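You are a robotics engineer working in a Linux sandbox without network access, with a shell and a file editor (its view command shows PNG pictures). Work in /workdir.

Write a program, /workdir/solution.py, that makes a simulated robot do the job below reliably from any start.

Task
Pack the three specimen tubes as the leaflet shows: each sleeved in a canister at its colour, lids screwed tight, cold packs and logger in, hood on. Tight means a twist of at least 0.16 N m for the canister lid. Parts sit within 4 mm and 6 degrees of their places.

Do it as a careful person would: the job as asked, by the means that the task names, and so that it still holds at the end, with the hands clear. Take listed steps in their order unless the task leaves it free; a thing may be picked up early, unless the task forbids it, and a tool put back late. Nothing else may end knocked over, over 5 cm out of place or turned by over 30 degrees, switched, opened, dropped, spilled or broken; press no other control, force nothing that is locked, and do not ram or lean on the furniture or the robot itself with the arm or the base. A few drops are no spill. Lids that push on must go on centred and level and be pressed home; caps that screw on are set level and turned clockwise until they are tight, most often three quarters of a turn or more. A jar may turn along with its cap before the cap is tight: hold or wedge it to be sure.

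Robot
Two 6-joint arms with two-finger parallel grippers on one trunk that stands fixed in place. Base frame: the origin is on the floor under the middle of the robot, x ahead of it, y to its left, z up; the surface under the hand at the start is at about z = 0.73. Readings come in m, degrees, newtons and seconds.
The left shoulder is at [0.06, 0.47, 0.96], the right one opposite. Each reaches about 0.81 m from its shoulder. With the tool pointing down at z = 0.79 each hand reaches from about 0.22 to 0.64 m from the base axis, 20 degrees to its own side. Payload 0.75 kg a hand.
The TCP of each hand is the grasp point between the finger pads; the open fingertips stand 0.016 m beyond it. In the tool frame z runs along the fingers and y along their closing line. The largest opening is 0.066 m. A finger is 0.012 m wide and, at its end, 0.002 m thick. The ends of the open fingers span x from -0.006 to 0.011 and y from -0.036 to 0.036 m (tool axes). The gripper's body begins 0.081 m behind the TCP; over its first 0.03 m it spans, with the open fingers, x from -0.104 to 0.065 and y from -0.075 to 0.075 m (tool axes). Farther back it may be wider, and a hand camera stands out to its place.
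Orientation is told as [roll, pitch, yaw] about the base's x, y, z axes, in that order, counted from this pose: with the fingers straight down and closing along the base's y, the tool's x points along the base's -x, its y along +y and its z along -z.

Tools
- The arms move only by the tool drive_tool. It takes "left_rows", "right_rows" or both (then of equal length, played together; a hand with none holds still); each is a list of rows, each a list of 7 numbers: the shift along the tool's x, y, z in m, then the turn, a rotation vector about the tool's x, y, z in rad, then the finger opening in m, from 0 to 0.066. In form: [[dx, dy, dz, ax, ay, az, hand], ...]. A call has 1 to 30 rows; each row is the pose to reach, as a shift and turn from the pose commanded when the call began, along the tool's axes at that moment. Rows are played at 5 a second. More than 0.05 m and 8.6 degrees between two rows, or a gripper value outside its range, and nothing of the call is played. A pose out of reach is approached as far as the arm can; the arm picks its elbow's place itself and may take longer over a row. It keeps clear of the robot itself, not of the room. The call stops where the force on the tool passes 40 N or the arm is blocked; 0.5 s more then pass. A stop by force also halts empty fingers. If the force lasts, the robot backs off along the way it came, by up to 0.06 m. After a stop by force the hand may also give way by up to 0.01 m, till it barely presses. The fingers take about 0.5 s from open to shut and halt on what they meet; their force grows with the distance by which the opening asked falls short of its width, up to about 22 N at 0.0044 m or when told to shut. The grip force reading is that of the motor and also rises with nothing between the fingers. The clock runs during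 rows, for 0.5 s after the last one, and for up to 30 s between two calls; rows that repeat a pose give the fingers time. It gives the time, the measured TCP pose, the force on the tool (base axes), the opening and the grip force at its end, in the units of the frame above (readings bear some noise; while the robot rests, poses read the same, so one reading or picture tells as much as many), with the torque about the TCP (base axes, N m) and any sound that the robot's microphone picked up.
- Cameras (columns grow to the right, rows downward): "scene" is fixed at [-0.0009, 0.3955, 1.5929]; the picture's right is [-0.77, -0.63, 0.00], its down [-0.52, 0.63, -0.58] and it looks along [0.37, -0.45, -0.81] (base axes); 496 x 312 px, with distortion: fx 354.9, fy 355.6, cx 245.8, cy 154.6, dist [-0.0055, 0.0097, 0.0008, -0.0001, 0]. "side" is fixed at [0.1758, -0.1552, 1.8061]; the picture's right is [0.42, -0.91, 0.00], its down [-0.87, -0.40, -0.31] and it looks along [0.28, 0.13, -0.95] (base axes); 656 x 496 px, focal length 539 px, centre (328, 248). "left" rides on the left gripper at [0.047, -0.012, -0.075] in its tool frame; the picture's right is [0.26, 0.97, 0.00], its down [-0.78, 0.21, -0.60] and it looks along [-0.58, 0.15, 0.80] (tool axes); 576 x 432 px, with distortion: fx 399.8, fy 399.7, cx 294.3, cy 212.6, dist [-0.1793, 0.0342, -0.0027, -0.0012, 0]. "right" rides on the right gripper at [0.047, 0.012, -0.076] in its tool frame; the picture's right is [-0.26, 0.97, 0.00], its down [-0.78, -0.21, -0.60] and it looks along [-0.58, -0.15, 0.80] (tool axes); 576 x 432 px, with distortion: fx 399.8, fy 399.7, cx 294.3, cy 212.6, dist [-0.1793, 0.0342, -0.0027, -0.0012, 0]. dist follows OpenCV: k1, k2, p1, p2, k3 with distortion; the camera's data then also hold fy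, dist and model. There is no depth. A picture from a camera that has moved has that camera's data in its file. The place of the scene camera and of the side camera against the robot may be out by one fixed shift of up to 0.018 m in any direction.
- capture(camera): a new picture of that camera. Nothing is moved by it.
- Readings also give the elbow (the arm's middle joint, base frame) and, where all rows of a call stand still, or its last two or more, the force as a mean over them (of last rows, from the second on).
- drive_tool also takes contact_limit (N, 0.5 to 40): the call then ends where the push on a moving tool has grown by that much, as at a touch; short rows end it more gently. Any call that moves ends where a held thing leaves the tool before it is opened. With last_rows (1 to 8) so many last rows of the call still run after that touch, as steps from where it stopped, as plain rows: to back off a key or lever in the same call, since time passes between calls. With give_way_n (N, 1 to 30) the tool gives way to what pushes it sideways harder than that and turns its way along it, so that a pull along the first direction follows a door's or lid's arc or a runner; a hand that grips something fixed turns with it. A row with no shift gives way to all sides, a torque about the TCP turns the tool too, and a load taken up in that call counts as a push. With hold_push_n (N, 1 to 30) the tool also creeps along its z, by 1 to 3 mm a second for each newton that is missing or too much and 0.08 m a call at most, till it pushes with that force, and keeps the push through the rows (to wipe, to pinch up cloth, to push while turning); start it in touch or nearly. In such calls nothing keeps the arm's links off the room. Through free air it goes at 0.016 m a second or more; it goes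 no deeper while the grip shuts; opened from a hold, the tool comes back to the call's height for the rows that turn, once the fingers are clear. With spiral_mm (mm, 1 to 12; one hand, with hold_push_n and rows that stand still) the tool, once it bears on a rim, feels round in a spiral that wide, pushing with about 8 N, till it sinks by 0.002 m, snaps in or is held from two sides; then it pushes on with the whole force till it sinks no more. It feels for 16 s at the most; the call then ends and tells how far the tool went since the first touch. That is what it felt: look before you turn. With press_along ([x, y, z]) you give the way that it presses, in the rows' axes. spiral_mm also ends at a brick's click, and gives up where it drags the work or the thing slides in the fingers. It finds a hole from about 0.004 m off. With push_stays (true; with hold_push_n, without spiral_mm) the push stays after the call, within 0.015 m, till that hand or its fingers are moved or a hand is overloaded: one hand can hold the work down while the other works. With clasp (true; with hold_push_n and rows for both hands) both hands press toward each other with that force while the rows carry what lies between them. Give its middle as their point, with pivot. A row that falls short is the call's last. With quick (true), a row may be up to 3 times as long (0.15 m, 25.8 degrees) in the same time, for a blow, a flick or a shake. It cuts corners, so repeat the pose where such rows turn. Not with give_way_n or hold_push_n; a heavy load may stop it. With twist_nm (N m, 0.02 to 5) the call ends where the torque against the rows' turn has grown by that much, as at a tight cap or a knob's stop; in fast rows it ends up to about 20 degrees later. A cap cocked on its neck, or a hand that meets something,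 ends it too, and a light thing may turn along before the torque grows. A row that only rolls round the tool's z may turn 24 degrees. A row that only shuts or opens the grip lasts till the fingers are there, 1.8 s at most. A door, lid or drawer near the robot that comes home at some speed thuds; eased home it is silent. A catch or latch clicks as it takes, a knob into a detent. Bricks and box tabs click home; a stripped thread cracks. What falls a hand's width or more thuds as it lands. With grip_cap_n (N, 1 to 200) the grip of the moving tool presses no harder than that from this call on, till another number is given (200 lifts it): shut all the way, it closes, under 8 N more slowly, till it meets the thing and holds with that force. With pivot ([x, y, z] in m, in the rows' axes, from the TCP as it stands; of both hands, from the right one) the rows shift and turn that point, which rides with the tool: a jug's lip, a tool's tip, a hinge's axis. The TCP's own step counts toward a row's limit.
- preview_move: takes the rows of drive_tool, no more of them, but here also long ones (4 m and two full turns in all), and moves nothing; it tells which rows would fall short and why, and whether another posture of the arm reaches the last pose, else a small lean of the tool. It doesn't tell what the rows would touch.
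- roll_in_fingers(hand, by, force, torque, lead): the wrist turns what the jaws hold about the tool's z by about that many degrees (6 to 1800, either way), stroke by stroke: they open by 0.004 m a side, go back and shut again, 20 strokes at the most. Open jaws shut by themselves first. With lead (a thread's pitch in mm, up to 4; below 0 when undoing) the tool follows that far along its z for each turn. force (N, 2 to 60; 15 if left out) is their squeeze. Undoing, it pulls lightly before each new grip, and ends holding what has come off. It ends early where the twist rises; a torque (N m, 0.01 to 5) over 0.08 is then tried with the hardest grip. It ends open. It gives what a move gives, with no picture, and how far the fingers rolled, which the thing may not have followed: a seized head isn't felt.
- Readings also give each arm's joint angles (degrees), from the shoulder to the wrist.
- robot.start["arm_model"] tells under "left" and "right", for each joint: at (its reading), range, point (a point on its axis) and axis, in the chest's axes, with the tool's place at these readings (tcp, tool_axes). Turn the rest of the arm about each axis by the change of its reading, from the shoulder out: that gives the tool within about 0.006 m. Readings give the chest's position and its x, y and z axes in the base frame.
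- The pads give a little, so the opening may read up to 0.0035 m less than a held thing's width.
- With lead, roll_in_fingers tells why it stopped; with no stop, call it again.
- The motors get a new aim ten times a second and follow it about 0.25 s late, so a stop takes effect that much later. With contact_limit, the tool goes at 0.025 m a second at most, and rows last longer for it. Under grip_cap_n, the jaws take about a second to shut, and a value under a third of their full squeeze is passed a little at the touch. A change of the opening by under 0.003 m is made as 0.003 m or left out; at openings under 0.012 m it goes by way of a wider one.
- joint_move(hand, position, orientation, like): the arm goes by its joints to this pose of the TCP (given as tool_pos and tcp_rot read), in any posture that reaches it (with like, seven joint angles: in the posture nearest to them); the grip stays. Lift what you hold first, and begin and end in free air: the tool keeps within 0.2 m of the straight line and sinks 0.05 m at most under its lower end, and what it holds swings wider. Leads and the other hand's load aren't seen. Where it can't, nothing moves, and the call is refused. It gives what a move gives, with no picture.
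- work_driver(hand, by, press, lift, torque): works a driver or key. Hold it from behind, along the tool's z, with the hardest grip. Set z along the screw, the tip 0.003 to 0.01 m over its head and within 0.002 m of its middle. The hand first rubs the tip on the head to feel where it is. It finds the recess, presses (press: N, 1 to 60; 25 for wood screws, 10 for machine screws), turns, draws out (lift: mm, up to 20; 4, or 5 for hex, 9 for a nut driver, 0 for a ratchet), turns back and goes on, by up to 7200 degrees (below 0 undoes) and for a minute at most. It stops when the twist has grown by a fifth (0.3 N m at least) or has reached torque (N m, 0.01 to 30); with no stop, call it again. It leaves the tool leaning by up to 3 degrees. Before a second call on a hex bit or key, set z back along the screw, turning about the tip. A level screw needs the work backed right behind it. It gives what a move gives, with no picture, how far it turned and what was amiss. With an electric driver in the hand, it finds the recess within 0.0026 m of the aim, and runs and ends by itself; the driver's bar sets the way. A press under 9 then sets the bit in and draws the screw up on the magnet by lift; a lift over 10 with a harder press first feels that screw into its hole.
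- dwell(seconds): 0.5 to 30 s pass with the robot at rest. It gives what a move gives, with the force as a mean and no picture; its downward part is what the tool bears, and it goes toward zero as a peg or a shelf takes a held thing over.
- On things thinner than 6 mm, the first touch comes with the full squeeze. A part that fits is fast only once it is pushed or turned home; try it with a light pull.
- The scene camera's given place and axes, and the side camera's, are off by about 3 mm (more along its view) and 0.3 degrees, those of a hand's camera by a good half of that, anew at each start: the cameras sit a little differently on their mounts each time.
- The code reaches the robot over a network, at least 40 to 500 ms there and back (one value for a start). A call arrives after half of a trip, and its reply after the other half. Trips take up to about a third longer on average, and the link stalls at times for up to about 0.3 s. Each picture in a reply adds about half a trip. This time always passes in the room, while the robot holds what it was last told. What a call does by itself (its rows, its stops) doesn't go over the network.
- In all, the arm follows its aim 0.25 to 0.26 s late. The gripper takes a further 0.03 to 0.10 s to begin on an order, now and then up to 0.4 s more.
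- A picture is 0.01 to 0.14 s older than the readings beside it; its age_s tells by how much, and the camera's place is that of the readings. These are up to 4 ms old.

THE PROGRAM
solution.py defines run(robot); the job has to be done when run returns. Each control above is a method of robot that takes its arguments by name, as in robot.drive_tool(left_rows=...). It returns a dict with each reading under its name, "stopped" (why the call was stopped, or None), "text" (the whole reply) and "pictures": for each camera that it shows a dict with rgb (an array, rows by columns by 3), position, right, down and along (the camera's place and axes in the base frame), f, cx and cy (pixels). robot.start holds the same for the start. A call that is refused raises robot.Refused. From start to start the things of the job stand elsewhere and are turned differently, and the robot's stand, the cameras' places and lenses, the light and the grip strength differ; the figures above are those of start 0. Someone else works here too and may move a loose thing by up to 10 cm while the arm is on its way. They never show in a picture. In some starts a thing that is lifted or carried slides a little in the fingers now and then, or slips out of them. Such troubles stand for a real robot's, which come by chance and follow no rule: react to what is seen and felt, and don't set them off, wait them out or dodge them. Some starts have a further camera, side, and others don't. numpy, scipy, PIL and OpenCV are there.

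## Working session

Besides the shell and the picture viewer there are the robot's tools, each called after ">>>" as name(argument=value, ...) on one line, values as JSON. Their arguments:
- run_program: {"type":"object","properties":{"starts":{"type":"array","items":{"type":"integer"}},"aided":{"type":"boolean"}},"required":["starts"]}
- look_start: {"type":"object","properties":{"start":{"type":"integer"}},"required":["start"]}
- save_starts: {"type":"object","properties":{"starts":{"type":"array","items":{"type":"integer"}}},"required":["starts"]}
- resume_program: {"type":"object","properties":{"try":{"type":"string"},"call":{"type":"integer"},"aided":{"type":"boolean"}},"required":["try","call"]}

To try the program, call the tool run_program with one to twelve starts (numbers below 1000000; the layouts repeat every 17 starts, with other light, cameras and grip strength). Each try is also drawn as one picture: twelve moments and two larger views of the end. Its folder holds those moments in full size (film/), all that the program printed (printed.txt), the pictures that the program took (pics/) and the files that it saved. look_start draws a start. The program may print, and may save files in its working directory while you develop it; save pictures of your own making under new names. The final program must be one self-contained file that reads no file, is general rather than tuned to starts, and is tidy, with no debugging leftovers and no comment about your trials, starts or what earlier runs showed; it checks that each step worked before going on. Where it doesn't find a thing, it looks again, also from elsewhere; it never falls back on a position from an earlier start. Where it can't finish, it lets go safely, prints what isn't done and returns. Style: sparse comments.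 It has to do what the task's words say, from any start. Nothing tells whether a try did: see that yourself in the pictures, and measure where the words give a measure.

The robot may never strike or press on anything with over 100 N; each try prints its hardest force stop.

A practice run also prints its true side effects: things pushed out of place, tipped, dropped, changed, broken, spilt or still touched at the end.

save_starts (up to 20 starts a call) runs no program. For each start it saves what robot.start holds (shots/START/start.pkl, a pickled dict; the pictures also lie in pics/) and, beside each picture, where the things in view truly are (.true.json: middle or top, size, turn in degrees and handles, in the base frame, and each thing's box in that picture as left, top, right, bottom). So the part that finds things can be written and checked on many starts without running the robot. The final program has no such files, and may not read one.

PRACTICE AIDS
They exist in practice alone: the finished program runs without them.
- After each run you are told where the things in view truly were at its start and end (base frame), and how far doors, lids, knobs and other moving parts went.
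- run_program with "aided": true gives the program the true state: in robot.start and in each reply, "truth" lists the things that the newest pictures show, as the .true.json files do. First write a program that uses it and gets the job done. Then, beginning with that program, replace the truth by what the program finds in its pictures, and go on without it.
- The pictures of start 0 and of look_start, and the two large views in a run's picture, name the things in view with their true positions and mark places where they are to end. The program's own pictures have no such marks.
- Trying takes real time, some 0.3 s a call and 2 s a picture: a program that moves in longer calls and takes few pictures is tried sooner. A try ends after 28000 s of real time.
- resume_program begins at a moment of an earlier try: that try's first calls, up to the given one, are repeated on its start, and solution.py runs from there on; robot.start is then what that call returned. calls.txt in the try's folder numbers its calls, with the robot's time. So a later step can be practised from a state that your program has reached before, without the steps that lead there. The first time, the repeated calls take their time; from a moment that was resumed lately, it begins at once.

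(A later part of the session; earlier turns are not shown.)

```bash
cd /workdir && cat src/f_plan.py
```

```text
# ---------------------------------------------------------------- planning

HOVER = 0.014
PLAY = vec(7, 3.5) * MM
STROKE_STEP, STROKE_LIFT = 6 * DEG, 0.035


def over(x):
    return np.maximum(x, 0) ** 2


def strain(q):
    """How awkward joint angles are; inf for none."""
    a = q / DEG
    cost = (0.5 * over((-48 - a[..., 2]) / 8) + over((28 - a[..., 4]) / 15) + over((a[..., 4] - 100) / 12)
            + 0.6 * (a[..., 3] / 100) ** 2 + (a[..., 5] / 130) ** 4
            + 7 * over(1 - np.minimum(q - Q_LOW, Q_HIGH - q) / Q_RESERVE).sum(-1))
    return np.where(np.isnan(cost), np.inf, cost)


class Goal:
    """Where a part is to sit: on the mat, or sunk by depth into the tray or another part.

    It is guided over the last stretch, snug, and may be let go up to drop above its seat.
    """

    def __init__(self, T, depth=0.0, drop=0.0, inside=None, lean=False, snug=None):
        self.T, self.depth, self.drop, self.inside, self.lean = T, depth, drop, inside, lean
        self.snug = depth if snug is None else snug
        self.anchor = inside and inside.T

    def mouth(self, kind):
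        return apply(self.T, (self.snug - kind.half) * EZ)

    def drift(self, kind):
        """How far the mouth of the hole has moved since the goal was set."""
        if not self.inside:
            return np.zeros(3)
        return (apply(self.inside.T @ inv(self.anchor), self.mouth(kind)) - self.mouth(kind)) * (1, 1, 0)

    def seated(self, part):
        """The seated pose that is nearest to the part's own."""
        poses = self.T @ part.kind.turns
        return shifted(poses[np.argmax(poses[:, :3, 0] @ part.T[:3, 0])], self.drift(part.kind))

    def offset(self, part):
        """How far a part is beside and above its seat, and its angle to it."""
        d = gap(part.T, self.seated(part))
        angle = between(part.T[:3, 2], EZ) if part.kind.round else norm(d[3:])
        return norm(d[:2]), d[2], angle

    def holds(self, part):
        beside, above, angle = self.offset(part)
        return beside < 4 * MM and abs(above) < 3 * MM and angle < 5.5 * DEG

    def way_out(self, T):
        return T[..., :3, 2] if self.lean else EZ

    def variants(self, kind):
        """Poses at which the part may be let go, how far above its seat they are and what that costs."""
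        found = [(self.T, 0.0, 0.0)]
        for angle in (-3, -5, -7, -9, -11, -13, 3, 5, 7, 9, 11, 13) * self.lean:
            rise = self.depth - min(0.02, 0.005 + 0.0013 / math.tan(abs(angle) * DEG))
            mouth = apply(self.T, (self.depth - kind.half - 0.008) * EZ)
            T = turned(shifted(self.T, rise * EZ), mouth, rot(self.T[:3, 0] * angle * DEG))
            found.append((T, rise, 2 + abs(angle) / 2))
        poses, rises, costs = (np.repeat(column, len(kind.turns), 0) for column in map(np.array, zip(*found)))
        return poses @ np.tile(kind.turns, (len(found), 1, 1)), rises, costs


class Way:
    """One way for an arm to hold a part at a pose."""

    def __init__(self, arm, grip, width, T, opening, goal=None, rise=0.0):
        self.arm, self.grip, self.width, self.T, self.opening = arm, grip, width, T, opening
        self.goal, self.rise = goal, rise


class Ways:
    """For each grip the cheapest way to take a part at a goal or to leave it there.

    floor is a lower bound on each grip's cost, exact once check has tested that grip for collisions.
    slack is how much closer than usual the fingers may come to other things.
    """

    def __init__(self, arm, kind, goal, obstacles, slack, grips=None, extra=0.0):
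        self.arm, self.goal, self.obstacles, self.slack = arm, goal, obstacles, slack
        self.grips, self.widths, costs = grips or (kind.grips, kind.widths, kind.costs / 2)
        self.poses, self.rises, pose_costs = goal.variants(kind)
        tilt = between(np.einsum('vij,gj->gvi', self.poses[:, :3, :3], self.grips[:, :3, 2]), -EZ)
        self.costs = np.full(tilt.shape, np.inf)
        g, v = np.nonzero(tilt < 78 * DEG)
        tools = self.poses[v] @ self.grips[g]
        cost = strain(arm.solve(tools))
        fine = cost < np.inf
        g, v, tools, cost = g[fine], v[fine], tools[fine], cost[fine]
        lifted = shifted(tools, (goal.depth + HOVER - self.rises[v])[:, None] * goal.way_out(self.poses[v]))
        cost = np.maximum(cost, np.maximum(strain(arm.solve(lifted)), strain(arm.solve(backed(tools, 0.04)))))
        self.costs[g, v] = cost + 0.6 * (tilt[g, v] / (45 * DEG)) ** 2 + costs[g] + pose_costs[v] + extra
        self.floor = self.costs.min(1)
        self.best = {}

    def check(self, g):
        self.floor[g], self.best[g] = np.inf, None
        openings = np.minimum(self.widths[g] + 2 * PLAY, FULL_OPEN)
        drops = np.arange(0, self.goal.drop + 1e-6, 0.004)
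        order = np.argsort(self.costs[g])
        for batch in np.array_split(order, len(order) // 4 + 1):
            batch = batch[self.costs[g, batch] < self.floor[g]]
            if not len(batch):
                break
            poses = self.poses[batch, None]
            poses = shifted(poses, drops[:, None] * self.goal.way_out(poses))
            q = self.arm.solve(poses @ self.grips[g])
            shut = clearance(apply(poses @ self.grips[g], finger_points(self.widths[g])), 0.0, self.obstacles, 0.01)
            for k, opening in enumerate(openings):
                room = np.minimum(shut, clearance(*self.arm.spheres(q, opening), self.obstacles, 0.01))
                room = np.nan_to_num(room + self.slack) / MM
                cost = self.costs[g, batch, None] + drops / 0.012 + over((6 - room) / 4) + 0.5 * k
                cost[(room < 1.2) | np.isnan(q[..., 0]) | (self.rises[batch, None] * drops > 0)] = np.inf
                i, j = np.unravel_index(cost.argmin(), cost.shape)
                if cost[i, j] < self.floor[g]:
                    self.floor[g] = cost[i, j]
                    self.best[g] = Way(self.arm, self.grips[g], self.widths[g], poses[i, j], opening, self.goal,
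                                       self.rises[batch[i]] + drops[j])
                if self.floor[g] < self.costs[g, batch[0]] + 0.5:
                    break


class InHand:
    """Stands in for the Ways to take a part that an arm already holds."""

    def __init__(self, arm):
        self.arm, self.floor, self.grips = arm, np.zeros(1), inv(arm.hold)[None]
        self.best = {0: Way(arm, inv(arm.hold), arm.width, None, min(arm.width + 0.014, FULL_OPEN))}


def cheapest(tables, bound=np.inf, barred=()):
    """The cost and the ways of the grip that suits all tables best, if that costs less than bound."""
    while True:
        total = sum(table.floor for table in tables)
        total[list(barred)] = np.inf
        g = int(total.argmin())
        if total[g] >= bound:
            return np.inf, None, None
        unchecked = [table for table in tables if g not in table.best]
        if not unchecked:
            return total[g], [table.best[g] for table in tables], g
        unchecked[0].check(g)


def alike(grips, grip):
    return (norm(grips[:, :3, 3] - grip[:3, 3]) < 0.007) & (norm(grips[:, :3, 1:3] - grip[:3, 1:3]).max(1) < 0.15)


def ranked(table, count, bound):
    """The cheapest ways that differ clearly from each other, with their costs."""
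    found, barred = [], []
    while len(found) < count:
        cost, ways, _ = cheapest([table], bound, barred)
        if ways is None:
            break
        found.append((cost, ways[0]))
        barred += list(np.flatnonzero(alike(table.grips, ways[0].grip)))
    return found


class Plan:
    """How to take a part, and then either where to leave it or how to pass it to the other hand."""

    def __init__(self, cost=np.inf, take=None, leave=None, meet=None):
        self.cost, self.take, self.leave, self.meet = cost, take, leave, meet


class Planner:
    def __init__(self, sight, arms):
        self.sight, self.arms = sight, arms
        self.unseen = [Body(slab(ZONE[:, 0] / MM, ZONE[:, 1] / MM, 0, 135, SLATE))]
        self.slack = 0.0

    def obstacles(self, *without):
        room = self.sight.fixtures + [LEAFLET] + [Body(PEDESTAL, arm.base) for arm in self.arms]
        return [b for b in room + self.sight.parts + self.unseen if b not in without]

    def where_it_is(self, part):
        """The goal that describes a resting part: depth is how far it has to rise to be free."""
        rises = np.arange(0.01, 0.1, 0.004)
        holders = self.sight.fixtures + [p for p in self.sight.parts if p.placed and p is not part]
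        room = clearance(apply(shifted(part.T, rises[:, None] * EZ), part.kind.skin), 0.0, holders)
        return Goal(part.T, rises[np.argmax(room > 0.006)] - 0.004)

    def spots(self, part):
        """Free places on the mat to stand a part on, the handiest for both arms first."""
        xy = grid(np.arange(-0.16, 0.11, 0.015), np.arange(-0.2, 0.33, 0.015))
        room = clearance(np.c_[xy, np.full(len(xy), 0.021)][:, None], 0.0, self.obstacles(part, MAT, TABLE), 0.08)
        reach = np.max([norm(xy - arm.base[:2, 3]) for arm in self.arms], 0)
        cost = np.where(room > norm(part.shape.hi[:2]) + 0.008, reach - 1.5 * room, np.inf)
        for _ in range(4):
            k = cost.argmin()
            if cost[k] < np.inf:
                for yaw in [0] if part.kind.round else np.arange(0, 360 / len(part.kind.turns), 30) * DEG:
                    yield Goal(pose(np.r_[xy[k], MAT_TOP * MM + part.kind.half], rz(yaw)))
            cost[norm(xy - xy[k]) < 0.06] = np.inf

    def plan(self, part, goal, barred=()):
        """The cheapest start toward a goal: straight, by way of the mat, or from hand to hand."""
        kind = part.kind
        table = functools.partial(Ways, kind=kind, obstacles=self.obstacles(part), slack=min(self.slack, 0.004))
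        arms = [part.holder] if part.holder else self.arms
        held = part.holder and (inv(part.holder.hold)[None], [part.holder.width], np.zeros(1))
        start = None if held else self.where_it_is(part)
        takes = {arm: InHand(arm) if held else table(arm, goal=start) for arm in arms}
        for way in barred:
            if way.arm in takes and not held:
                near = alike(kind.grips, way.grip)
                takes[way.arm].costs[near] += 1
                takes[way.arm].floor[near] += 1
        finals = {arm: table(arm, goal=goal) for arm in self.arms}
        best = Plan()
        for arm in arms:
            final = table(arm, goal=goal, grips=held) if held else finals[arm]
            cost, ways, _ = cheapest([takes[arm], final], min(best.cost, 24))
            best = Plan(cost, *ways) if ways else best
        onward = {arm: [finals[arm]] for arm in self.arms}
        if best.cost > kind.detour + 1 and kind is not HOOD:
            for spot in self.spots(part) if kind.stands or (self.slack and not kind.round) else ():
                rest = min(cheapest([table(arm, goal=spot), finals[arm]], 12)[0] for arm in self.arms)
                if rest + kind.detour > best.cost:
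                    continue
                for arm in arms:
                    leave = table(arm, goal=spot, grips=held, extra=rest + kind.detour)
                    cost, ways, _ = cheapest([takes[arm], leave], min(best.cost, 20))
                    best = Plan(cost, *ways) if ways else best
                if len(onward[arms[0].other]) < 2 and rest < np.inf:
                    for arm in self.arms:
                        onward[arm].append(table(arm, goal=spot, extra=rest + kind.detour))
                if best.cost < rest + kind.detour + 1.2 < kind.detour + 4:
                    break
            for arm in arms:
                best = self.passing(kind, takes[arm], onward[arm.other], best)
        return best

    def passing(self, kind, takes, onward, best):
        """A plan that passes the part to the other hand, if there is one better than best."""
        toll = 3.0 if not kind.stands else 5.0
        gives = ranked(takes, 40, min(best.cost - toll, 8))
        if not gives:
            return best
        bound = min(best.cost - toll - gives[0][0], 22)
        gets = [found for table in onward for found in ranked(table, 40, bound)]
        giver = takes.arm
        pairs = sorted(((a + b + toll, give, get) for a, give in gives for b, get in gets), key=lambda p: p[0])
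        tries = 0
        for cost, give, get in pairs:
            if cost > best.cost - 0.3 or tries > 12:
                break
            grips = kind.turns @ get.grip
            grips = grips[between(grips[:, :3, 2], give.grip[:3, 2]) > 60 * DEG]
            if not len(grips) or norm(grips[:, :3, 3] - give.grip[:3, 3]).max() < 0.014:
                continue
            pts = apply(grips, np.vstack([finger_points(get.width), finger_points(get.width + 0.014), PALM]))
            room = clearance(pts, 0.0, [Body(gripper_shape(round(w, 3)), give.grip)
                                        for w in (give.width, give.opening)], 0.012) / MM
            if room.max() < 4.5:
                continue
            tries += 1
            awkward, T, k = self.meeting(giver, give.grip, grips[room >= 4.5], over((11 - room[room >= 4.5]) / 5))
            if cost + awkward < best.cost:
                meet = Way(giver.other, grips[room >= 4.5][k], get.width, T, get.width + 0.014)
                best = Plan(cost + awkward, give, meet=meet)
        return best

    def meeting(self, giver, grip, others, costs):
        """The handiest pose in the air for a part in one grip to be taken by one of the others."""
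        middle = (giver.base[:3, 3] + giver.other.base[:3, 3]) / 2
        places = vec(middle[0], middle[1], 0) + grid((0.26, 0.33), (-0.06, 0, 0.06), (0.24,))
        R = leaning(*(grid(np.arange(-20, 141, 20) * -giver.side, np.arange(0, 111, 18), np.arange(-90, 91, 22.5))
                      * DEG).T)
        tools = pose(places[:, None], R).reshape(-1, 4, 4)
        first = giver.solve(tools)
        handy = np.maximum(strain(first), strain(giver.solve(backed(tools, 0.06)))) < 2
        tools, first = tools[handy], first[handy]
        parts = tools @ inv(grip)
        taking = parts[:, None] @ others
        second = giver.other.solve(taking)
        cost = (strain(first)[:, None] + np.maximum(strain(second), strain(giver.other.solve(backed(taking, 0.07))))
                + costs + 0.15 * between(parts[:, :3, 2], EZ)[:, None] ** 2)
        for i, k in zip(*np.unravel_index(np.argsort(cost, None)[:30], cost.shape)):
            if cost[i, k] == np.inf:
                break
            room = [clearance(*arm.spheres(q, 0.04), self.obstacles(giver.part))
                    for arm, q in ((giver, first[i]), (giver.other, second[i, k]))]
            apart = clearance(giver.other.links(second[i, k]), LINK_RADII, giver.bodies(first[i], 0.04))
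            if min(room) > 0.03 and apart > 0.02:
                return cost[i, k] / 2, parts[i], k
        return np.inf, None, None

    def raised(self, arm, q, rise):
        """A tool pose higher than at q, drawn in as far as the arm needs; None if there is none."""
        T = shifted(arm.tool(q), rise * EZ)
        inward = unit((arm.base[:3, 3] - T[:3, 3]) * (1, 1, 0))
        found = shifted(T, np.arange(0, 1.5 * rise, 0.01)[:, None] * inward)
        found = found[strain(arm.solve(found)) < max(strain(q), 3) + 1]
        return found[0] if len(found) else None

    def route(self, arm, goal, margin=0.02):
        """Rows of joint angles on a free way to goal: straight up, across and straight down.

        None if there is no such way, or if the other arm is within a margin of the goal.
        """
        obstacles = self.obstacles(arm.part) + arm.other.bodies()
        load = (arm.hold, arm.part.kind) if arm.part else ()
        opening = arm.width if arm.part else max(arm.width, arm.opening)

        def room(q):
            return clearance(*arm.spheres(q, opening, *load), obstacles, 0.025)

        def exits(q, sideways):
            """Straight ways out from q, each with its cost and the room at its end."""
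            here, start = room(q), arm.tool(q)
            ends = [(rise, self.raised(arm, q, rise)) for rise in (0.025, 0.05, 0.08, 0.12, 0.17, 0.23)]
            if sideways:
                ways = [-start[:3, 2], unit(EZ - start[:3, 2]), *unit(rz(np.arange(6) * 60 * DEG)[:, :, 0] + 0.3 * EZ)]
                ends += [(2 * length, shifted(start, length * way)) for way in ways for length in (0.05, 0.11)]
            found = [(0.0, q[None], here)]
            for cost, T in ends:
                rows = np.full((1, 6), np.nan) if T is None else arm.line(start, T, 0.02)
                rooms = room(rows) if not np.isnan(rows).any() else [-1]
                if min(rooms) > min(here - 0.002, 0.006):
                    found.append((cost, np.vstack([q, rows]), rooms[-1]))
            return found

        def free(a, b, near_a, near_b):
            q = np.linspace(a, b, 3 + int(np.abs(b - a) @ vec(50, 50, 35, 15, 18, 8)))
            at = arm.tool(q)[:, :3, 3]
            need = np.minimum(near_a - 0.002 + 0.2 * norm(at - at[0]), near_b - 0.002 + 0.2 * norm(at - at[-1]))
            return np.all(room(q) >= np.minimum(need, 0.02))

        if clearance(*arm.spheres(goal, opening, *load), arm.other.bodies(), margin) < margin:
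            return None
        for sideways in (False, True):
            ups, downs = exits(arm.q, sideways), exits(goal, sideways)
            pairs = sorted(itertools.product(ups, downs), key=lambda p: sum(c - 6 * min(r, 0.015) for c, _, r in p))
            for (_, up, a), (_, down, b) in pairs[:80]:
                if free(up[-1], down[-1], a, b):
                    return np.vstack([up[1:], arm.swing(up[-1], down[-1]), down[-2::-1]])
            vias = np.array([arm.home, self.tucked(arm, goal), self.tucked(arm, arm.q)])
            if sideways:
                scatter = np.random.default_rng(0).normal(0, 20 * DEG, (12, 1, 6))
                vias = np.clip((vias + scatter).reshape(-1, 6), Q_LOW + 0.1, Q_HIGH - 0.1)
            for via in vias[room(vias) > 0.02]:
                up = next((rows for _, rows, r in ups if free(rows[-1], via, r, 0.025)), None)
                down = up is not None and next((rows for _, rows, r in downs if free(via, rows[-1], 0.025, r)), False)
                if down is not False:
                    return np.vstack([up[1:], arm.swing(up[-1], via), arm.swing(via, down[-1]), down[-2::-1]])
        return None

    def tucked(self, arm, q):
        return np.r_[q[0], arm.home[1:3], q[3] / 2, (q[4] + arm.home[4]) / 2, q[5]]

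    def way_back(self, arm, T, opening, part, shy=False):
        """A tool pose clear of a part, from which open fingers slide straight onto it to T."""
        found, up = [], unit(EZ - T[2, 1] * T[:3, 1])
        for share, length in itertools.product((0, 0.35, 0.7, 1), (0.065, 0.05, 0.035)):
            back = unit(share * up - (1 - share) * T[:3, 2]) * length
            q = arm.solve(shifted(T, np.linspace(0.2, 1, 5)[:, None] * back))
            if not np.isnan(q).any():
                spheres = arm.spheres(q, opening)
                room = min(clearance(*spheres, self.obstacles(part), 0.01).min(),
                           clearance(*spheres, arm.other.bodies() * shy, 0.02).min() - 0.01)
                free = clearance(spheres[0][-1], spheres[1], [part], 0.015)
                found.append((share - 25 * length - 400 * room - 100 * free + 0.3 * strain(q[-1]), back))
        if not found:
            raise Setback(f'no room for the {arm.name} hand at the {part.kind.name}')
        return shifted(T, min(found, key=lambda f: f[0])[1])

    def stroke(self, lid):
        """An arm and its tool poses for the longest handy clockwise turn of a lid."""
        yaws = -np.arange(0, 2 * math.pi - 1e-6, STROKE_STEP)
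        high = (np.abs(apply(LID.grips, vec(2, 0, 4) * MM)[:, 2] - 0.01) < 1e-6) & (LID.costs < 0.1)
        grips = LID.grips[high & (LID.grips[:, 2, 2] < -0.4)]
        tools = pose(lid.at, rz(yaws)) @ grips[:, None]
        runs = []
        for arm in self.arms:
            q = arm.solve(tools)
            cost = np.maximum(strain(q), strain(arm.solve(shifted(tools, STROKE_LIFT * EZ))))
            fine = cost < 4
            fine[fine] = clearance(*arm.spheres(q[fine], 0.062), self.obstacles(lid), 0.01) > 3 * MM
            for g, start in zip(*np.nonzero(fine)):
                span = (start + np.arange(26)) % len(yaws)
                smooth = np.r_[True, np.abs(np.diff(q[g, span], axis=0)).max(1) < 20 * DEG]
                span = span[:np.argmin(np.r_[fine[g, span] & smooth, False])]
                price = 3 * between(grips[g, :3, 2], -EZ) + 0.5 * cost[g, span].mean() - len(span) / 4
                runs.append((price, arm, tools[g, span]))
        runs = [run for run in runs if len(run[2]) > 4]
        if not runs:
            raise Setback('no room to turn the lid')
        return min(runs, key=lambda run: run[0])[1:]

    def lay_down(self, arm):
        """A tool pose at which what the arm holds rests on a free place, upright if it can be."""
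        part, behind = arm.part, -arm.hold[2, :3]
        ups = [EZ, -EZ, unit(behind * (1, 1, 0))] if part.kind.round else np.vstack([EYE, -EYE])
        rests = np.array([resting(part.kind, up) for up in ups if up @ behind > 0.2])
        places = grid(np.arange(-0.17, 0.11, 0.025), np.arange(-0.4, 0.41, 0.025), [MAT_TOP * MM])
        poses = (pose(places[:, None], rz(np.arange(0, 360, 45) * DEG))[:, :, None] @ rests).reshape(-1, 4, 4)
        tools = poses @ inv(arm.hold)
        q = arm.solve(tools)
        cost = np.maximum(strain(q), strain(arm.solve(shifted(tools, 0.03 * EZ))))
        fine = np.flatnonzero(cost < 4)
        room = np.minimum(clearance(apply(poses[fine], part.kind.skin), 0.0, self.obstacles(part, MAT, TABLE)),
                          3 * clearance(*arm.spheres(q[fine], min(arm.width + 0.014, FULL_OPEN)), self.obstacles(part)))
        if not np.any(room > 0.004):
            raise Setback(f'no room to set the {part.kind.name} down')
        merit = room - 0.003 * cost[fine] + 0.02 * poses[fine, 2, 2] - 0.03 * np.abs(poses[fine, 1, 3])
        return tools[fine[np.argmax(merit - (room <= 0.004))]]

    def poke(self, part, points, sides=(0,)):
        """An arm, its opening and tool poses that lead a fingertip through points; only the last touches the part.

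        sides are the fingers that may do it: 0 for both of them shut, 1 or -1 for one of the open ones.
        """
        R = leaning(*(grid(np.arange(-180, 180, 30), np.arange(0, 61, 10), np.arange(-180, 180, 15)) * DEG).T)
        found = []
        for arm, side in itertools.product(self.arms, sides):
            tools = pose(np.array(points) - (R @ (FINGERTIP + side * FULL_OPEN / 2 * EY))[:, None], R[:, None])
            q = arm.solve(tools)
            cost = strain(q).max(1) + 2 * between(R[:, :, 2], -EZ) ** 2
            best = np.argsort(cost)[:min(np.isfinite(cost).sum(), 700)]
            pts, radii = arm.spheres(q[best], abs(side) * FULL_OPEN)
            room = np.minimum(clearance(pts, radii, self.obstacles(part), 0.008).min(1),
                              clearance(pts[:, :-1], radii, [part], 0.008).min(1))
            found += [(cost[k] + over((0.008 - r) / 0.003), arm, abs(side) * FULL_OPEN, tools[k])
                      for k, r in zip(best, room) if r > 0.002]
        if not found:
            raise Setback(f'no room to push the {part.kind.name}')
        return min(found, key=lambda f: f[0])[1:]

    def slide_for(self, part):
        """The shift that a flat cold pack needs to lie level and back from the table's edge, or None."""
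        if part.kind is not PACK or abs(part.T[2, 1]) < 0.9 or part.at[2] > 0.0155:
            return None
        along, across = unit(part.T[:3, [0, 2]].T * (1, 1, 0))
        snug = MAT_X[0] * MM - PACK.half
        if abs(across[0]) > 0.7 and part.at[0] < snug - 0.003:
            return across / across[0] * (snug + 0.002 - part.at[0])
        level = between(np.abs(part.T[:3, 1]), EZ) < 2 * DEG and part.at[2] < 0.011
        if level and (part.at[0] < snug + 0.004 or clearance(apply(part.T, PACK.skin), 0.0, [MAT]) > 0.004):
            return None
        flat = pose(np.r_[part.at[:2], 0.01], np.c_[along, np.cross(across, along), across])
        for length, way in itertools.product(np.arange(0.008, 0.05, 0.004), (across, -across, along, -along)):
            there = shifted(flat, length * way)
            if there[0, 3] > snug and clearance(apply(there, PACK.skin), 0.0, self.obstacles(part, TABLE)) > 0.008:
                return length * way
        return None

    def escape_for(self, part):
        """A shift that takes a flat cold pack away from the tall things round it, but not toward the table's edge."""
        shifts = 0.022 * unit(part.T[:3, [0, 2, 0, 2]].T * (1, 1, 0)) * vec(1, 1, -1, -1)[:, None]
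        tall = [self.sight.tray] + [p for p in self.sight.parts if p is not part]
        room = clearance((part.at + shifts + 0.02 * EZ)[:, None], 0.0, tall, 0.15)
        return shifts[np.argmax(room - 3 * np.maximum(-0.16 - part.at[0] - shifts[:, 0], 0))]

    def vantages(self, arm, target, taste, others=(), distances=(0.2, 0.25, 0.3, 0.36, 0.42)):
        """A few joint angles from which the hand's camera sees target; taste prices direction and distance."""
        outward = target - arm.base[:3, 3]
        turns = grid(np.arange(-75, 76, 15), np.arange(-40, 71, 10), np.arange(-75, 76, 25)) * DEG
        R = leaning(math.atan2(outward[1], outward[0]) + turns[:, 0], turns[:, 1], turns[:, 2])
        views = R @ arm.mount[:3, :3] @ unit(vec(0, -0.1, 1))
        far = np.array(distances)[:, None]
        eyes = target - far[..., None] * views
        q = arm.solve(pose(eyes - R @ arm.mount[:3, 3], R))
        cost = 0.5 * strain(q) + np.nan_to_num(taste(views, far, q) + 0.25 * norm(q - arm.q))
        camera = arm.tool() @ arm.mount
        to = target - camera[:3, 3]
        aimed = between(unit(to), camera[:3, :3] @ unit(vec(0, -0.15, 1))) < 17 * DEG
        cost = np.r_[cost.ravel(), taste(unit(to), norm(to), arm.q) - 0.5 if aimed else np.inf]
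        q, eyes = np.vstack([q.reshape(-1, 6), arm.q]), np.vstack([eyes.reshape(-1, 3), camera[:3, 3]])
        order = np.argsort(cost)[:min(np.isfinite(cost).sum(), 1500)]
        marks, given = target + grid(*[(-0.012, 0.012)] * 3), []
        for batch in np.array_split(order, len(order) // 20 + 1):
            room = clearance(*arm.spheres(q[batch], FULL_OPEN), self.obstacles() + list(others), 0.04)
            for k in batch[room > 0.032]:
                met = trace(list(others) + [LEAFLET] + [p for p in self.sight.parts if p.kind is HOOD and not p.holder
                                                        and norm(p.at[:2] - target[:2]) > 0.14],
                            eyes[k], unit(marks - eyes[k]))[0]
                if np.mean(met < norm(marks - eyes[k]) - 0.015) < 0.3 and all(norm(eyes[k] - e) > 0.05 for e in given):
                    yield arm.q if k == len(q) - 1 else q[k]
                    given.append(eyes[k])
                    if len(given) > 4:
                        return
```

```bash
cd /workdir && cat src/a_kin.py src/d_arm.py
```

```text
"""Packs three specimen tubes into the shipper, in the order of the leaflet.

The world frame has its origin on the table under the middle of the tray. Lengths are in m, except in the shapes.
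"""
import copy
import functools
import itertools
import math

import cv2
import numpy as np
from scipy.spatial.transform import Rotation

DEG, MM = math.pi / 180, 0.001
EYE = np.eye(3)
EX, EY, EZ = EYE


class Setback(Exception):
    """A step did not work and may be tried again."""


# ---------------------------------------------------------------- geometry

def vec(*a):
    return np.array(a, float)


def norm(v):
    return np.sqrt(np.sum(np.square(v), -1))


def unit(v):
    return v / np.maximum(norm(v), 1e-12)[..., None]


def spin(axis, angle):
    R = np.zeros(np.shape(angle) + (3, 3))
    i, j = (axis + 1) % 3, (axis + 2) % 3
    R[..., axis, axis] = 1
    R[..., i, i] = R[..., j, j] = np.cos(angle)
    R[..., j, i], R[..., i, j] = np.sin(angle), -np.sin(angle)
    return R


def rx(angle):
    return spin(0, angle)


def ry(angle):
    return spin(1, angle)


def rz(angle):
    return spin(2, angle)


def rot(v):
    return cv2.Rodrigues(np.asarray(v, float))[0]


def rotvec(R):
    return Rotation.from_matrix(R).as_rotvec()


def between(a, b):
    return np.arccos(np.clip(np.sum(a * b, -1), -1, 1))


def pose(p=(0, 0, 0), R=EYE):
    T = np.zeros(np.broadcast_shapes(np.shape(p)[:-1], np.shape(R)[:-2]) + (4, 4))
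    T[..., :3, :3], T[..., :3, 3], T[..., 3, 3] = R, p, 1
    return T


def inv(T):
    R = T[..., :3, :3].swapaxes(-1, -2)
    return pose(-(R @ T[..., :3, 3:])[..., 0], R)


def apply(T, pts):
    if np.ndim(pts) == 1:
        return T[..., :3, :3] @ pts + T[..., :3, 3]
    return pts @ T[..., :3, :3].swapaxes(-1, -2) + T[..., None, :3, 3]


def shifted(T, d):
    return pose(T[..., :3, 3] + d, T[..., :3, :3])


def backed(T, distance):
    return shifted(T, -distance * T[..., :3, 2])


def nudged(T, d):
    """T shifted by d[:3] and turned by d[3:] about its own origin, in world axes."""
    return pose(T[:3, 3] + d[:3], rot(d[3:]) @ T[:3, :3])


def gap(A, B):
    """The nudge that takes B to A."""
    return np.r_[A[:3, 3] - B[:3, 3], rotvec(A[:3, :3] @ B[:3, :3].T)]


def turned(T, centre, R):
    return pose(centre - R @ centre, R) @ T


def levelled(T, axis):
    """T turned the shortest way until its given axis points up."""
    up = T[:3, :3] @ axis
    return nudged(T, np.r_[0, 0, 0, unit(np.cross(up, EZ)) * between(up, EZ)])


def grid(*axes):
    return np.stack(np.meshgrid(*axes, indexing='ij'), -1).reshape(-1, len(axes))


# ---------------------------------------------------------------- arm kinematics, in the shoulder's frame

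DOWN = np.diag([-1.0, 1, -1])
FLANGE = np.array([[0.0, 0, 1], [0, 1, 0], [-1, 0, 0]])
UPPER, FORE, TOOL = vec(0.06, 0, 0.3), 0.3, 0.1998
UPPER_LEN, UPPER_LEAN = norm(UPPER), math.atan2(0.06, 0.3)
Q_LOW = vec(-110, -75, -67, -165, 6, -165) * DEG
Q_HIGH = vec(110, 69.3, 80, 165, 118, 165) * DEG
Q_RESERVE = vec(8, 5, 14, 12, 8, 12) * DEG


def from_rpy(rpy):
    r, p, y = np.asarray(rpy) * DEG
    return rz(y) @ ry(p) @ rx(r) @ DOWN


def to_rpy(R):
    return Rotation.from_matrix(R @ DOWN).as_euler('xyz', degrees=True)


def chain(q):
    """Tool pose, a point on each joint's axis, and these axes."""
    R1 = rz(q[..., 0])
    R2 = R1 @ ry(q[..., 1])
    R3 = R2 @ ry(q[..., 2])
    R4 = R3 @ rx(q[..., 3])
    R5 = R4 @ ry(q[..., 4])
    R = R5 @ rx(q[..., 5]) @ FLANGE
    elbow = R2 @ UPPER
    wrist = elbow + FORE * R3[..., 0]
    points = np.stack([0 * elbow, 0 * elbow, elbow, wrist, wrist, wrist], -2)
    axes = np.stack([R1[..., 2], R1[..., 1], R1[..., 1], R3[..., 0], R4[..., 1], R5[..., 0]], -2)
    return pose(wrist + TOOL * R[..., 2], R), points, axes


def fk(q):
    return chain(q)[0]


def twists(axes, points, at):
    """How a pose at the point at is nudged by turns about these axes."""
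    return np.vstack([np.cross(axes, at - points).T, axes.T])


def ik(T):
    """Joint angles with the elbow up; nan out of reach."""
    w = T[..., :3, 3] - TOOL * T[..., :3, 2]
    d = norm(w)
    with np.errstate(invalid='ignore'):
        lift = np.arccos((UPPER_LEN ** 2 + d * d - FORE ** 2) / (2 * UPPER_LEN * d))
        bend = np.arccos((d * d - UPPER_LEN ** 2 - FORE ** 2) / (2 * UPPER_LEN * FORE))
    q1 = np.arctan2(w[..., 1], w[..., 0])
    q2 = np.arctan2(norm(w[..., :2]), w[..., 2]) - lift - UPPER_LEAN
    q3 = bend + UPPER_LEAN - math.pi / 2
    M = ry(-q2 - q3) @ rz(-q1) @ T[..., :3, :3] @ FLANGE.T
    return np.stack([q1, q2, q3, np.arctan2(M[..., 1, 0], -M[..., 2, 0]), np.arccos(np.clip(M[..., 0, 0], -1, 1)),
                     np.arctan2(M[..., 0, 1], M[..., 0, 2])], -1)


def weight_torques(q, load):
    """Torque of the arm's own weight and of a load (kg) on each joint."""
    T, points, axes = chain(q)
    elbow, wrist = points[..., 2, :], points[..., 3, :]
    masses = ((0.8, 0.7 * elbow, 2), (0.75, 0.45 * elbow + 0.55 * wrist, 3), (0.1, wrist + 0.04 * T[..., :3, 2], 5),
              (0.65, apply(T, vec(-0.025, 0, -0.1)), 6), (load, T[..., :3, 3], 6))
    return sum(np.sum(axes * np.cross(at[..., None, :] - points, -9.81 * mass * EZ), -1) * (np.arange(6) < joints)
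               for mass, at, joints in masses)


def leaning(heading, tilt, roll=0.0):
    """Tool axes with the fingers pointing toward heading, tilt off the vertical."""
    return rz(heading) @ ry(-tilt) @ DOWN @ rz(roll)


# ---------------------------------------------------------------- one arm: its calibration and its motion

FULL_OPEN = 0.066
SAG_PER_NM = vec(0, 0.155, 0.157, 0.55, 0.3, 0.3) * DEG
FRICTION = vec(0.15, 0.2, 0.4, 0.16, 0.17, 0.18) * DEG
FRICTION_PER_NM = vec(0, 0.08, 0, 0, 0, 0) * DEG
MODEL_DOUBT = np.r_[[0.015] * 3, vec(0.5, 0.5, 1.5, 1, 0.7, 0.7, 3, 2.5, 2.5) * DEG, [0.002] * 3, [0.2 * DEG] * 3]
LINK_RADII = np.r_[[0.05] * 4, [0.045] * 7, 0.04, 0.04]


def covariance(shift, turn):
    """From spreads in mm and degrees, each one number or three."""
    return np.diag(np.r_[np.ones(3) * shift * MM, np.ones(3) * turn * DEG] ** 2)


VIEW_NOISE = covariance(0.35, 0.08)


def eased(n):
    t = np.arange(1, n + 1) / n
    return t * t * (3 - 2 * t)


class Arm:
    """Joint angles q are as read; the true tool pose is base * fk(q + bias), learnt from the hand camera."""

    def __init__(self, robot, name, world):
        self.robot, self.name = robot, name
        self.side = 1 if name == 'left' else -1
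        self.shoulder = pose((0.06, 0.47 * self.side, 0.96))
        self.opening, self.part, self.hold, self.first_hold = FULL_OPEN, None, None, None
        self.read(robot.start)
        self.command, self.adrift = self.reading, True
        self.sag, self.friction = np.zeros(6), FRICTION
        self.read_mount = inv(self.reading) @ Picture(robot.start['pictures'][name]).read
        self.given_base = inv(world) @ self.shoulder
        self.base, self.bias, self.mount = self.given_base, np.zeros(6), self.read_mount
        self.doubt, self.views = np.diag(MODEL_DOUBT ** 2), []
        self.home = ik(pose((0.2, -0.04 * self.side, 0.12), leaning(0, 0)))
        self.other = None

    def read(self, reply):
        a, flip = np.asarray(reply[self.name + '_joint angles']), -self.side
        self.q = vec(flip * a[0], a[1], a[3] - 90, flip * a[4], a[5], flip * a[6]) * DEG
        self.width = reply[self.name + '_width']
        self.force = np.asarray(reply[self.name + '_wrist_force'])
        self.moment = np.asarray(reply[self.name + '_moment'])
        self.reading = pose(reply[self.name + '_tool_pos'], from_rpy(reply[self.name + '_tcp_rot']))
        self.sharpen(self.reading, 0.04)

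    def sharpen(self, reading, turn):
        """Takes the rounding out of the joint angles with the help of a tool pose."""
        T, points, axes = chain(self.q)
        J, W = twists(axes, points, T[:3, 3]), np.linalg.inv(covariance(0.05, turn))
        miss = gap(inv(self.shoulder) @ reading, T)
        self.q = self.q + np.linalg.solve(J.T @ W @ J + np.eye(6) / (0.04 * DEG) ** 2, J.T @ W @ miss)
        if self.part and self.part.holder is self:
            self.part.T = self.tool() @ self.hold

    def tool(self, q=None):
        return self.base @ fk((self.q if q is None else q) + self.bias)

    def solve(self, T):
        """Joint angles for tool poses; nan where there are none."""
        q = ik(inv(self.base) @ T) - self.bias
        return np.where(((q > Q_LOW) & (q < Q_HIGH)).all(-1, keepdims=True), q, np.nan)

    def camera(self, q):
        """The camera's pose and how it changes with the calibration."""
        T, points, axes = chain(q + self.bias)
        T = self.base @ T @ self.mount
        at, R = T[:3, 3], T[:3, :3]
        return T, np.hstack([np.eye(6)[:, :3], twists(EYE, self.base[:3, 3], at),
                             twists(axes @ self.base[:3, :3].T, apply(self.base, points), at), np.kron(np.eye(2), R)])

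    def learn(self, q, T, information, slope):
        """Adds a view whose edges put the camera near T, and fits the calibration to all views."""
        damp = np.linalg.inv(np.eye(6) + information @ VIEW_NOISE)
        A, b = damp @ information, damp @ slope
        self.views.append((q, T, A, b, np.linalg.pinv(A + 1e-3 * np.eye(6))))
        for rounds in range(4 if len(self.views) < 10 else 1):
            hessian = np.diag(MODEL_DOUBT ** -2)
            gradient = -hessian @ np.r_[gap(self.base, self.given_base), self.bias,
                                        gap(inv(self.read_mount) @ self.mount, pose())]
            for k, (q, T, A, b, spread) in enumerate(self.views):
                expected, H = self.camera(q)
                pull = b - A @ gap(expected, T)
                fresh = rounds == 0 and k == len(self.views) - 1
                weight = 1 if fresh else 1 / (1 + pull @ spread @ pull / 40)
                hessian, gradient = hessian + weight * H.T @ A @ H, gradient + weight * H.T @ pull
            self.doubt = np.linalg.inv(hessian)
            step = self.doubt @ gradient
            self.base, self.bias = nudged(self.base, step[:6]), self.bias + step[6:12]
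            self.mount = self.mount @ pose(step[12:15], rot(step[15:]))

    def links(self, q):
        """Centres of spheres of LINK_RADII along the arm."""
        T, points, _ = chain(q + self.bias)
        elbow, wrist = points[..., 2:3, :], points[..., 3:4, :]
        t = np.linspace(0, 1, 7)[:, None]
        return apply(self.base, np.concatenate([elbow * vec(0.3, 0.5, 0.7, 0.85)[:, None], elbow + t * (wrist - elbow),
                                                wrist + vec(0.035, 0.07)[:, None] * T[..., None, :3, 2]], -2))

    def spheres(self, q, opening, hold=None, kind=None):
        """Points and radii that stand for the arm, its gripper and what it holds."""
        pts = [finger_points(opening), PALM] + ([apply(hold, kind.skin)] if kind else [])
        radii = np.concatenate([np.full(len(p), r) for p, r in zip(pts, (0, 5 * MM, 0))] + [LINK_RADII])
        return np.concatenate([apply(self.tool(q), np.vstack(pts)), self.links(q)], -2), radii

    def bodies(self, q=None, opening=None, grow=0.0):
        """The gripper and the links as bodies."""
        q = self.q if q is None else q
        links = self.links(q)
        found = [Body(gripper_shape(round(self.width if opening is None else opening, 3), grow), self.tool(q))]
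        for a, b in ((self.base[:3, 3], links[4]), (links[4], links[10])):
            link = Shape([Solid(rect(90, 90), -45, norm(b - a) / MM + 45, SLATE)])
            found.append(Body(link, pose(a, levelled(pose(), unit(b - a))[:3, :3].T)))
        return found

    def aims(self, q, ways):
        """The joint commands that bring soft, sticking joints to q, as they move the given ways."""
        torques = weight_torques(q, self.part.kind.mass if self.part else 0.0)
        return q - SAG_PER_NM * torques - self.sag + ways * (self.friction + FRICTION_PER_NM * np.abs(torques))

    def call(self, control, **options):
        try:
            reply = getattr(self.robot, control)(**options)
        except self.robot.Refused as refusal:
            raise Setback(f'{control} was refused: {refusal}') from refusal
        self.read(reply)
        self.other.read(reply)
        return reply

    def lose_track(self):
        self.command, self.adrift = self.shoulder @ fk(self.aims(self.q, 0)), True

    def regain_track(self):
        """In free air, makes the commanded pose known again; rows are counted from it."""
        if self.adrift:
            q = np.clip(self.q, Q_LOW, Q_HIGH - vec(0, 1, 0, 0, 0, 0) * DEG)
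            command = self.shoulder @ fk(self.aims(q, 0))
            like = np.insert(q / DEG * vec(-self.side, 1, 1, -self.side, 1, -self.side) + (0, 0, 90, 0, 0, 0), 2, 0)
            self.call('joint_move', hand=self.name, position=command[:3, 3].tolist(),
                      orientation=to_rpy(command[:3, :3]).tolist(), like=like.tolist())
            self.command, self.adrift = command, False

    def rows(self, commands):
        local = inv(self.command) @ commands
        return np.c_[local[:, :3, 3], rotvec(local[:, :3, :3]), np.full(len(local), self.opening)]

    def reaches(self, poses):
        """Whether the robot would let the tool go through these poses."""
        q = self.solve(np.array(poses))
        if np.isnan(q).any():
            return False
        rows = self.rows(self.shoulder @ fk(self.aims(q, 0)))
        return 'short by' not in self.robot.preview_move(**{self.name + '_rows': rows.tolist()})['text']

    def send(self, commands, **options):
        """Plays commanded poses (base frame); returns why they were cut short, or None."""
        while len(commands):
            rows = self.rows(commands[:30])
            rows = rows[:1 + np.argmax(np.r_[norm(rows[1:, 3:6]) > 2.8, True])]
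            reply = self.call('drive_tool', **{self.name + '_rows': rows.tolist()}, **options)
            stopped = reply['stopped'] or next((line for line in reply['text'].split('\n') if 'short by' in line), None)
            if stopped:
                self.lose_track()
                return stopped
            self.command, commands = commands[len(rows) - 1], commands[len(rows):]
        return None

    def play(self, path, free=False, slight=0.015 * DEG, **options):
        """Follows joint angles, one set to a row; in free air it learns how the joints fall short.

        A joint's friction is made up for where it moves by more than slight in a row.
        """
        full = np.vstack([self.q, path])
        ways = np.tanh(np.diff(full, axis=0) / slight)
        ways[-1] = np.tanh((path[-1] - full[max(len(path) - 3, 0)]) / (2 * slight))
        aims = self.aims(path, ways)
        filled = [self.command]
        for command in self.shoulder @ fk(np.vstack([aims, aims[-1], self.aims(path[-1], 0)])):
            d = gap(command, filled[-1])
            n = int(max(norm(d[:3]) / 0.049, norm(d[3:]) / (8.4 * DEG))) + 1
            filled += [nudged(filled[-1], d * k / n) for k in range(1, n)] + [command]
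        stopped = self.send(np.array(filled[1:]), **options)
        if free and not stopped and norm(gap(self.tool(), self.tool(path[-1])) * (1, 1, 1, 0.2, 0.2, 0.2)) > 0.02:
            self.lose_track()
            return f'the {self.name} hand is off its course'
        if free and not stopped and not self.adrift:
            error = np.clip(self.q - path[-1], -0.4 * DEG, 0.4 * DEG) * (np.abs(path[-1] - full[0]) > 0.5 * DEG)
            note('servo', self.name, (self.q - path[-1]) / DEG, ways[-1].round(), mmdeg(gap(self.tool(), self.tool(path[-1]))))  #dev
            self.sag, self.friction = self.sag + 0.1 * error, self.friction - 0.08 * error * ways[-1]
        return stopped

    def set_fingers(self, opening, squeeze=200):
        self.opening = float(np.clip(opening, 0, FULL_OPEN))
        return self.send(np.array([self.command] * (2 if opening else 5)), grip_cap_n=squeeze)

    def swing(self, a, b, step=0.036):
        """Rows along a straight line in joint space."""
        T = fk(a + np.linspace(0, 1, 7)[:, None] * (b - a))
        length = max(norm(np.diff(T[:, :3, 3], axis=0)).max() * 6, 0.25 * np.abs(b - a).max(),
                     0.32 * 6 * norm(rotvec(T[1:, :3, :3] @ T[:-1, :3, :3].swapaxes(1, 2))).max())
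        return a + eased(int(1.4 * length / step) + 2)[:, None] * (b - a)

    def line(self, A, B, step=0.012):
        """Rows along a straight line of the tool; they hold nan where it is out of reach."""
        d = gap(B, A)
        n = int(1.4 * max(norm(d[:3]), 0.32 * norm(d[3:])) / step) + 2
        return self.solve(np.array([nudged(A, d * t) for t in eased(n)]))

    def glide(self, T, step=0.012, **options):
        path = self.line(self.tool(), T, step)
        if np.isnan(path[-1]).any():
            raise Setback(f'out of the {self.name} arm\'s reach')
        return self.play(path[~np.isnan(path).any(1)], **options)

    def trail(self, poses, step):
        """Goes through tool poses in straight lines, in one call."""
        path = np.vstack([self.line(A, B, step) for A, B in zip([self.tool()] + poses, poses)])
        if np.isnan(path).any():
            raise Setback(f'out of the {self.name} arm\'s reach')
        return self.play(path)

    def take(self, part):
        """Notes that the fingers hold a part as it now stands."""
        self.hold = inv(self.tool()) @ part.T
        self.first_hold = self.first_hold if self.part is part else self.hold
        self.part, part.holder = part, self

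    def give_up(self):
        if self.part.holder is self:
            self.part.holder = None
        self.part = self.hold = None

    def miss(self, T, point):
        """How far a point that rides with the tool is from where the tool pose T would have it."""
        return apply(T, point) - apply(self.tool(), point)

    def settle(self, T, point=vec(0, 0, 0), tolerance=1.0 * MM):
        """Goes to T in free air, and again while a point that rides with the tool is not where T has it."""
        for _ in range(3):
            stopped = self.glide(T, 0.008, free=True)
            note('settle', self.name, (self.miss(T, point) / MM).round(1))  #dev
            if stopped or norm(self.miss(T, point) * (1, 1, 0.4)) < tolerance:
                break
        return stopped
```

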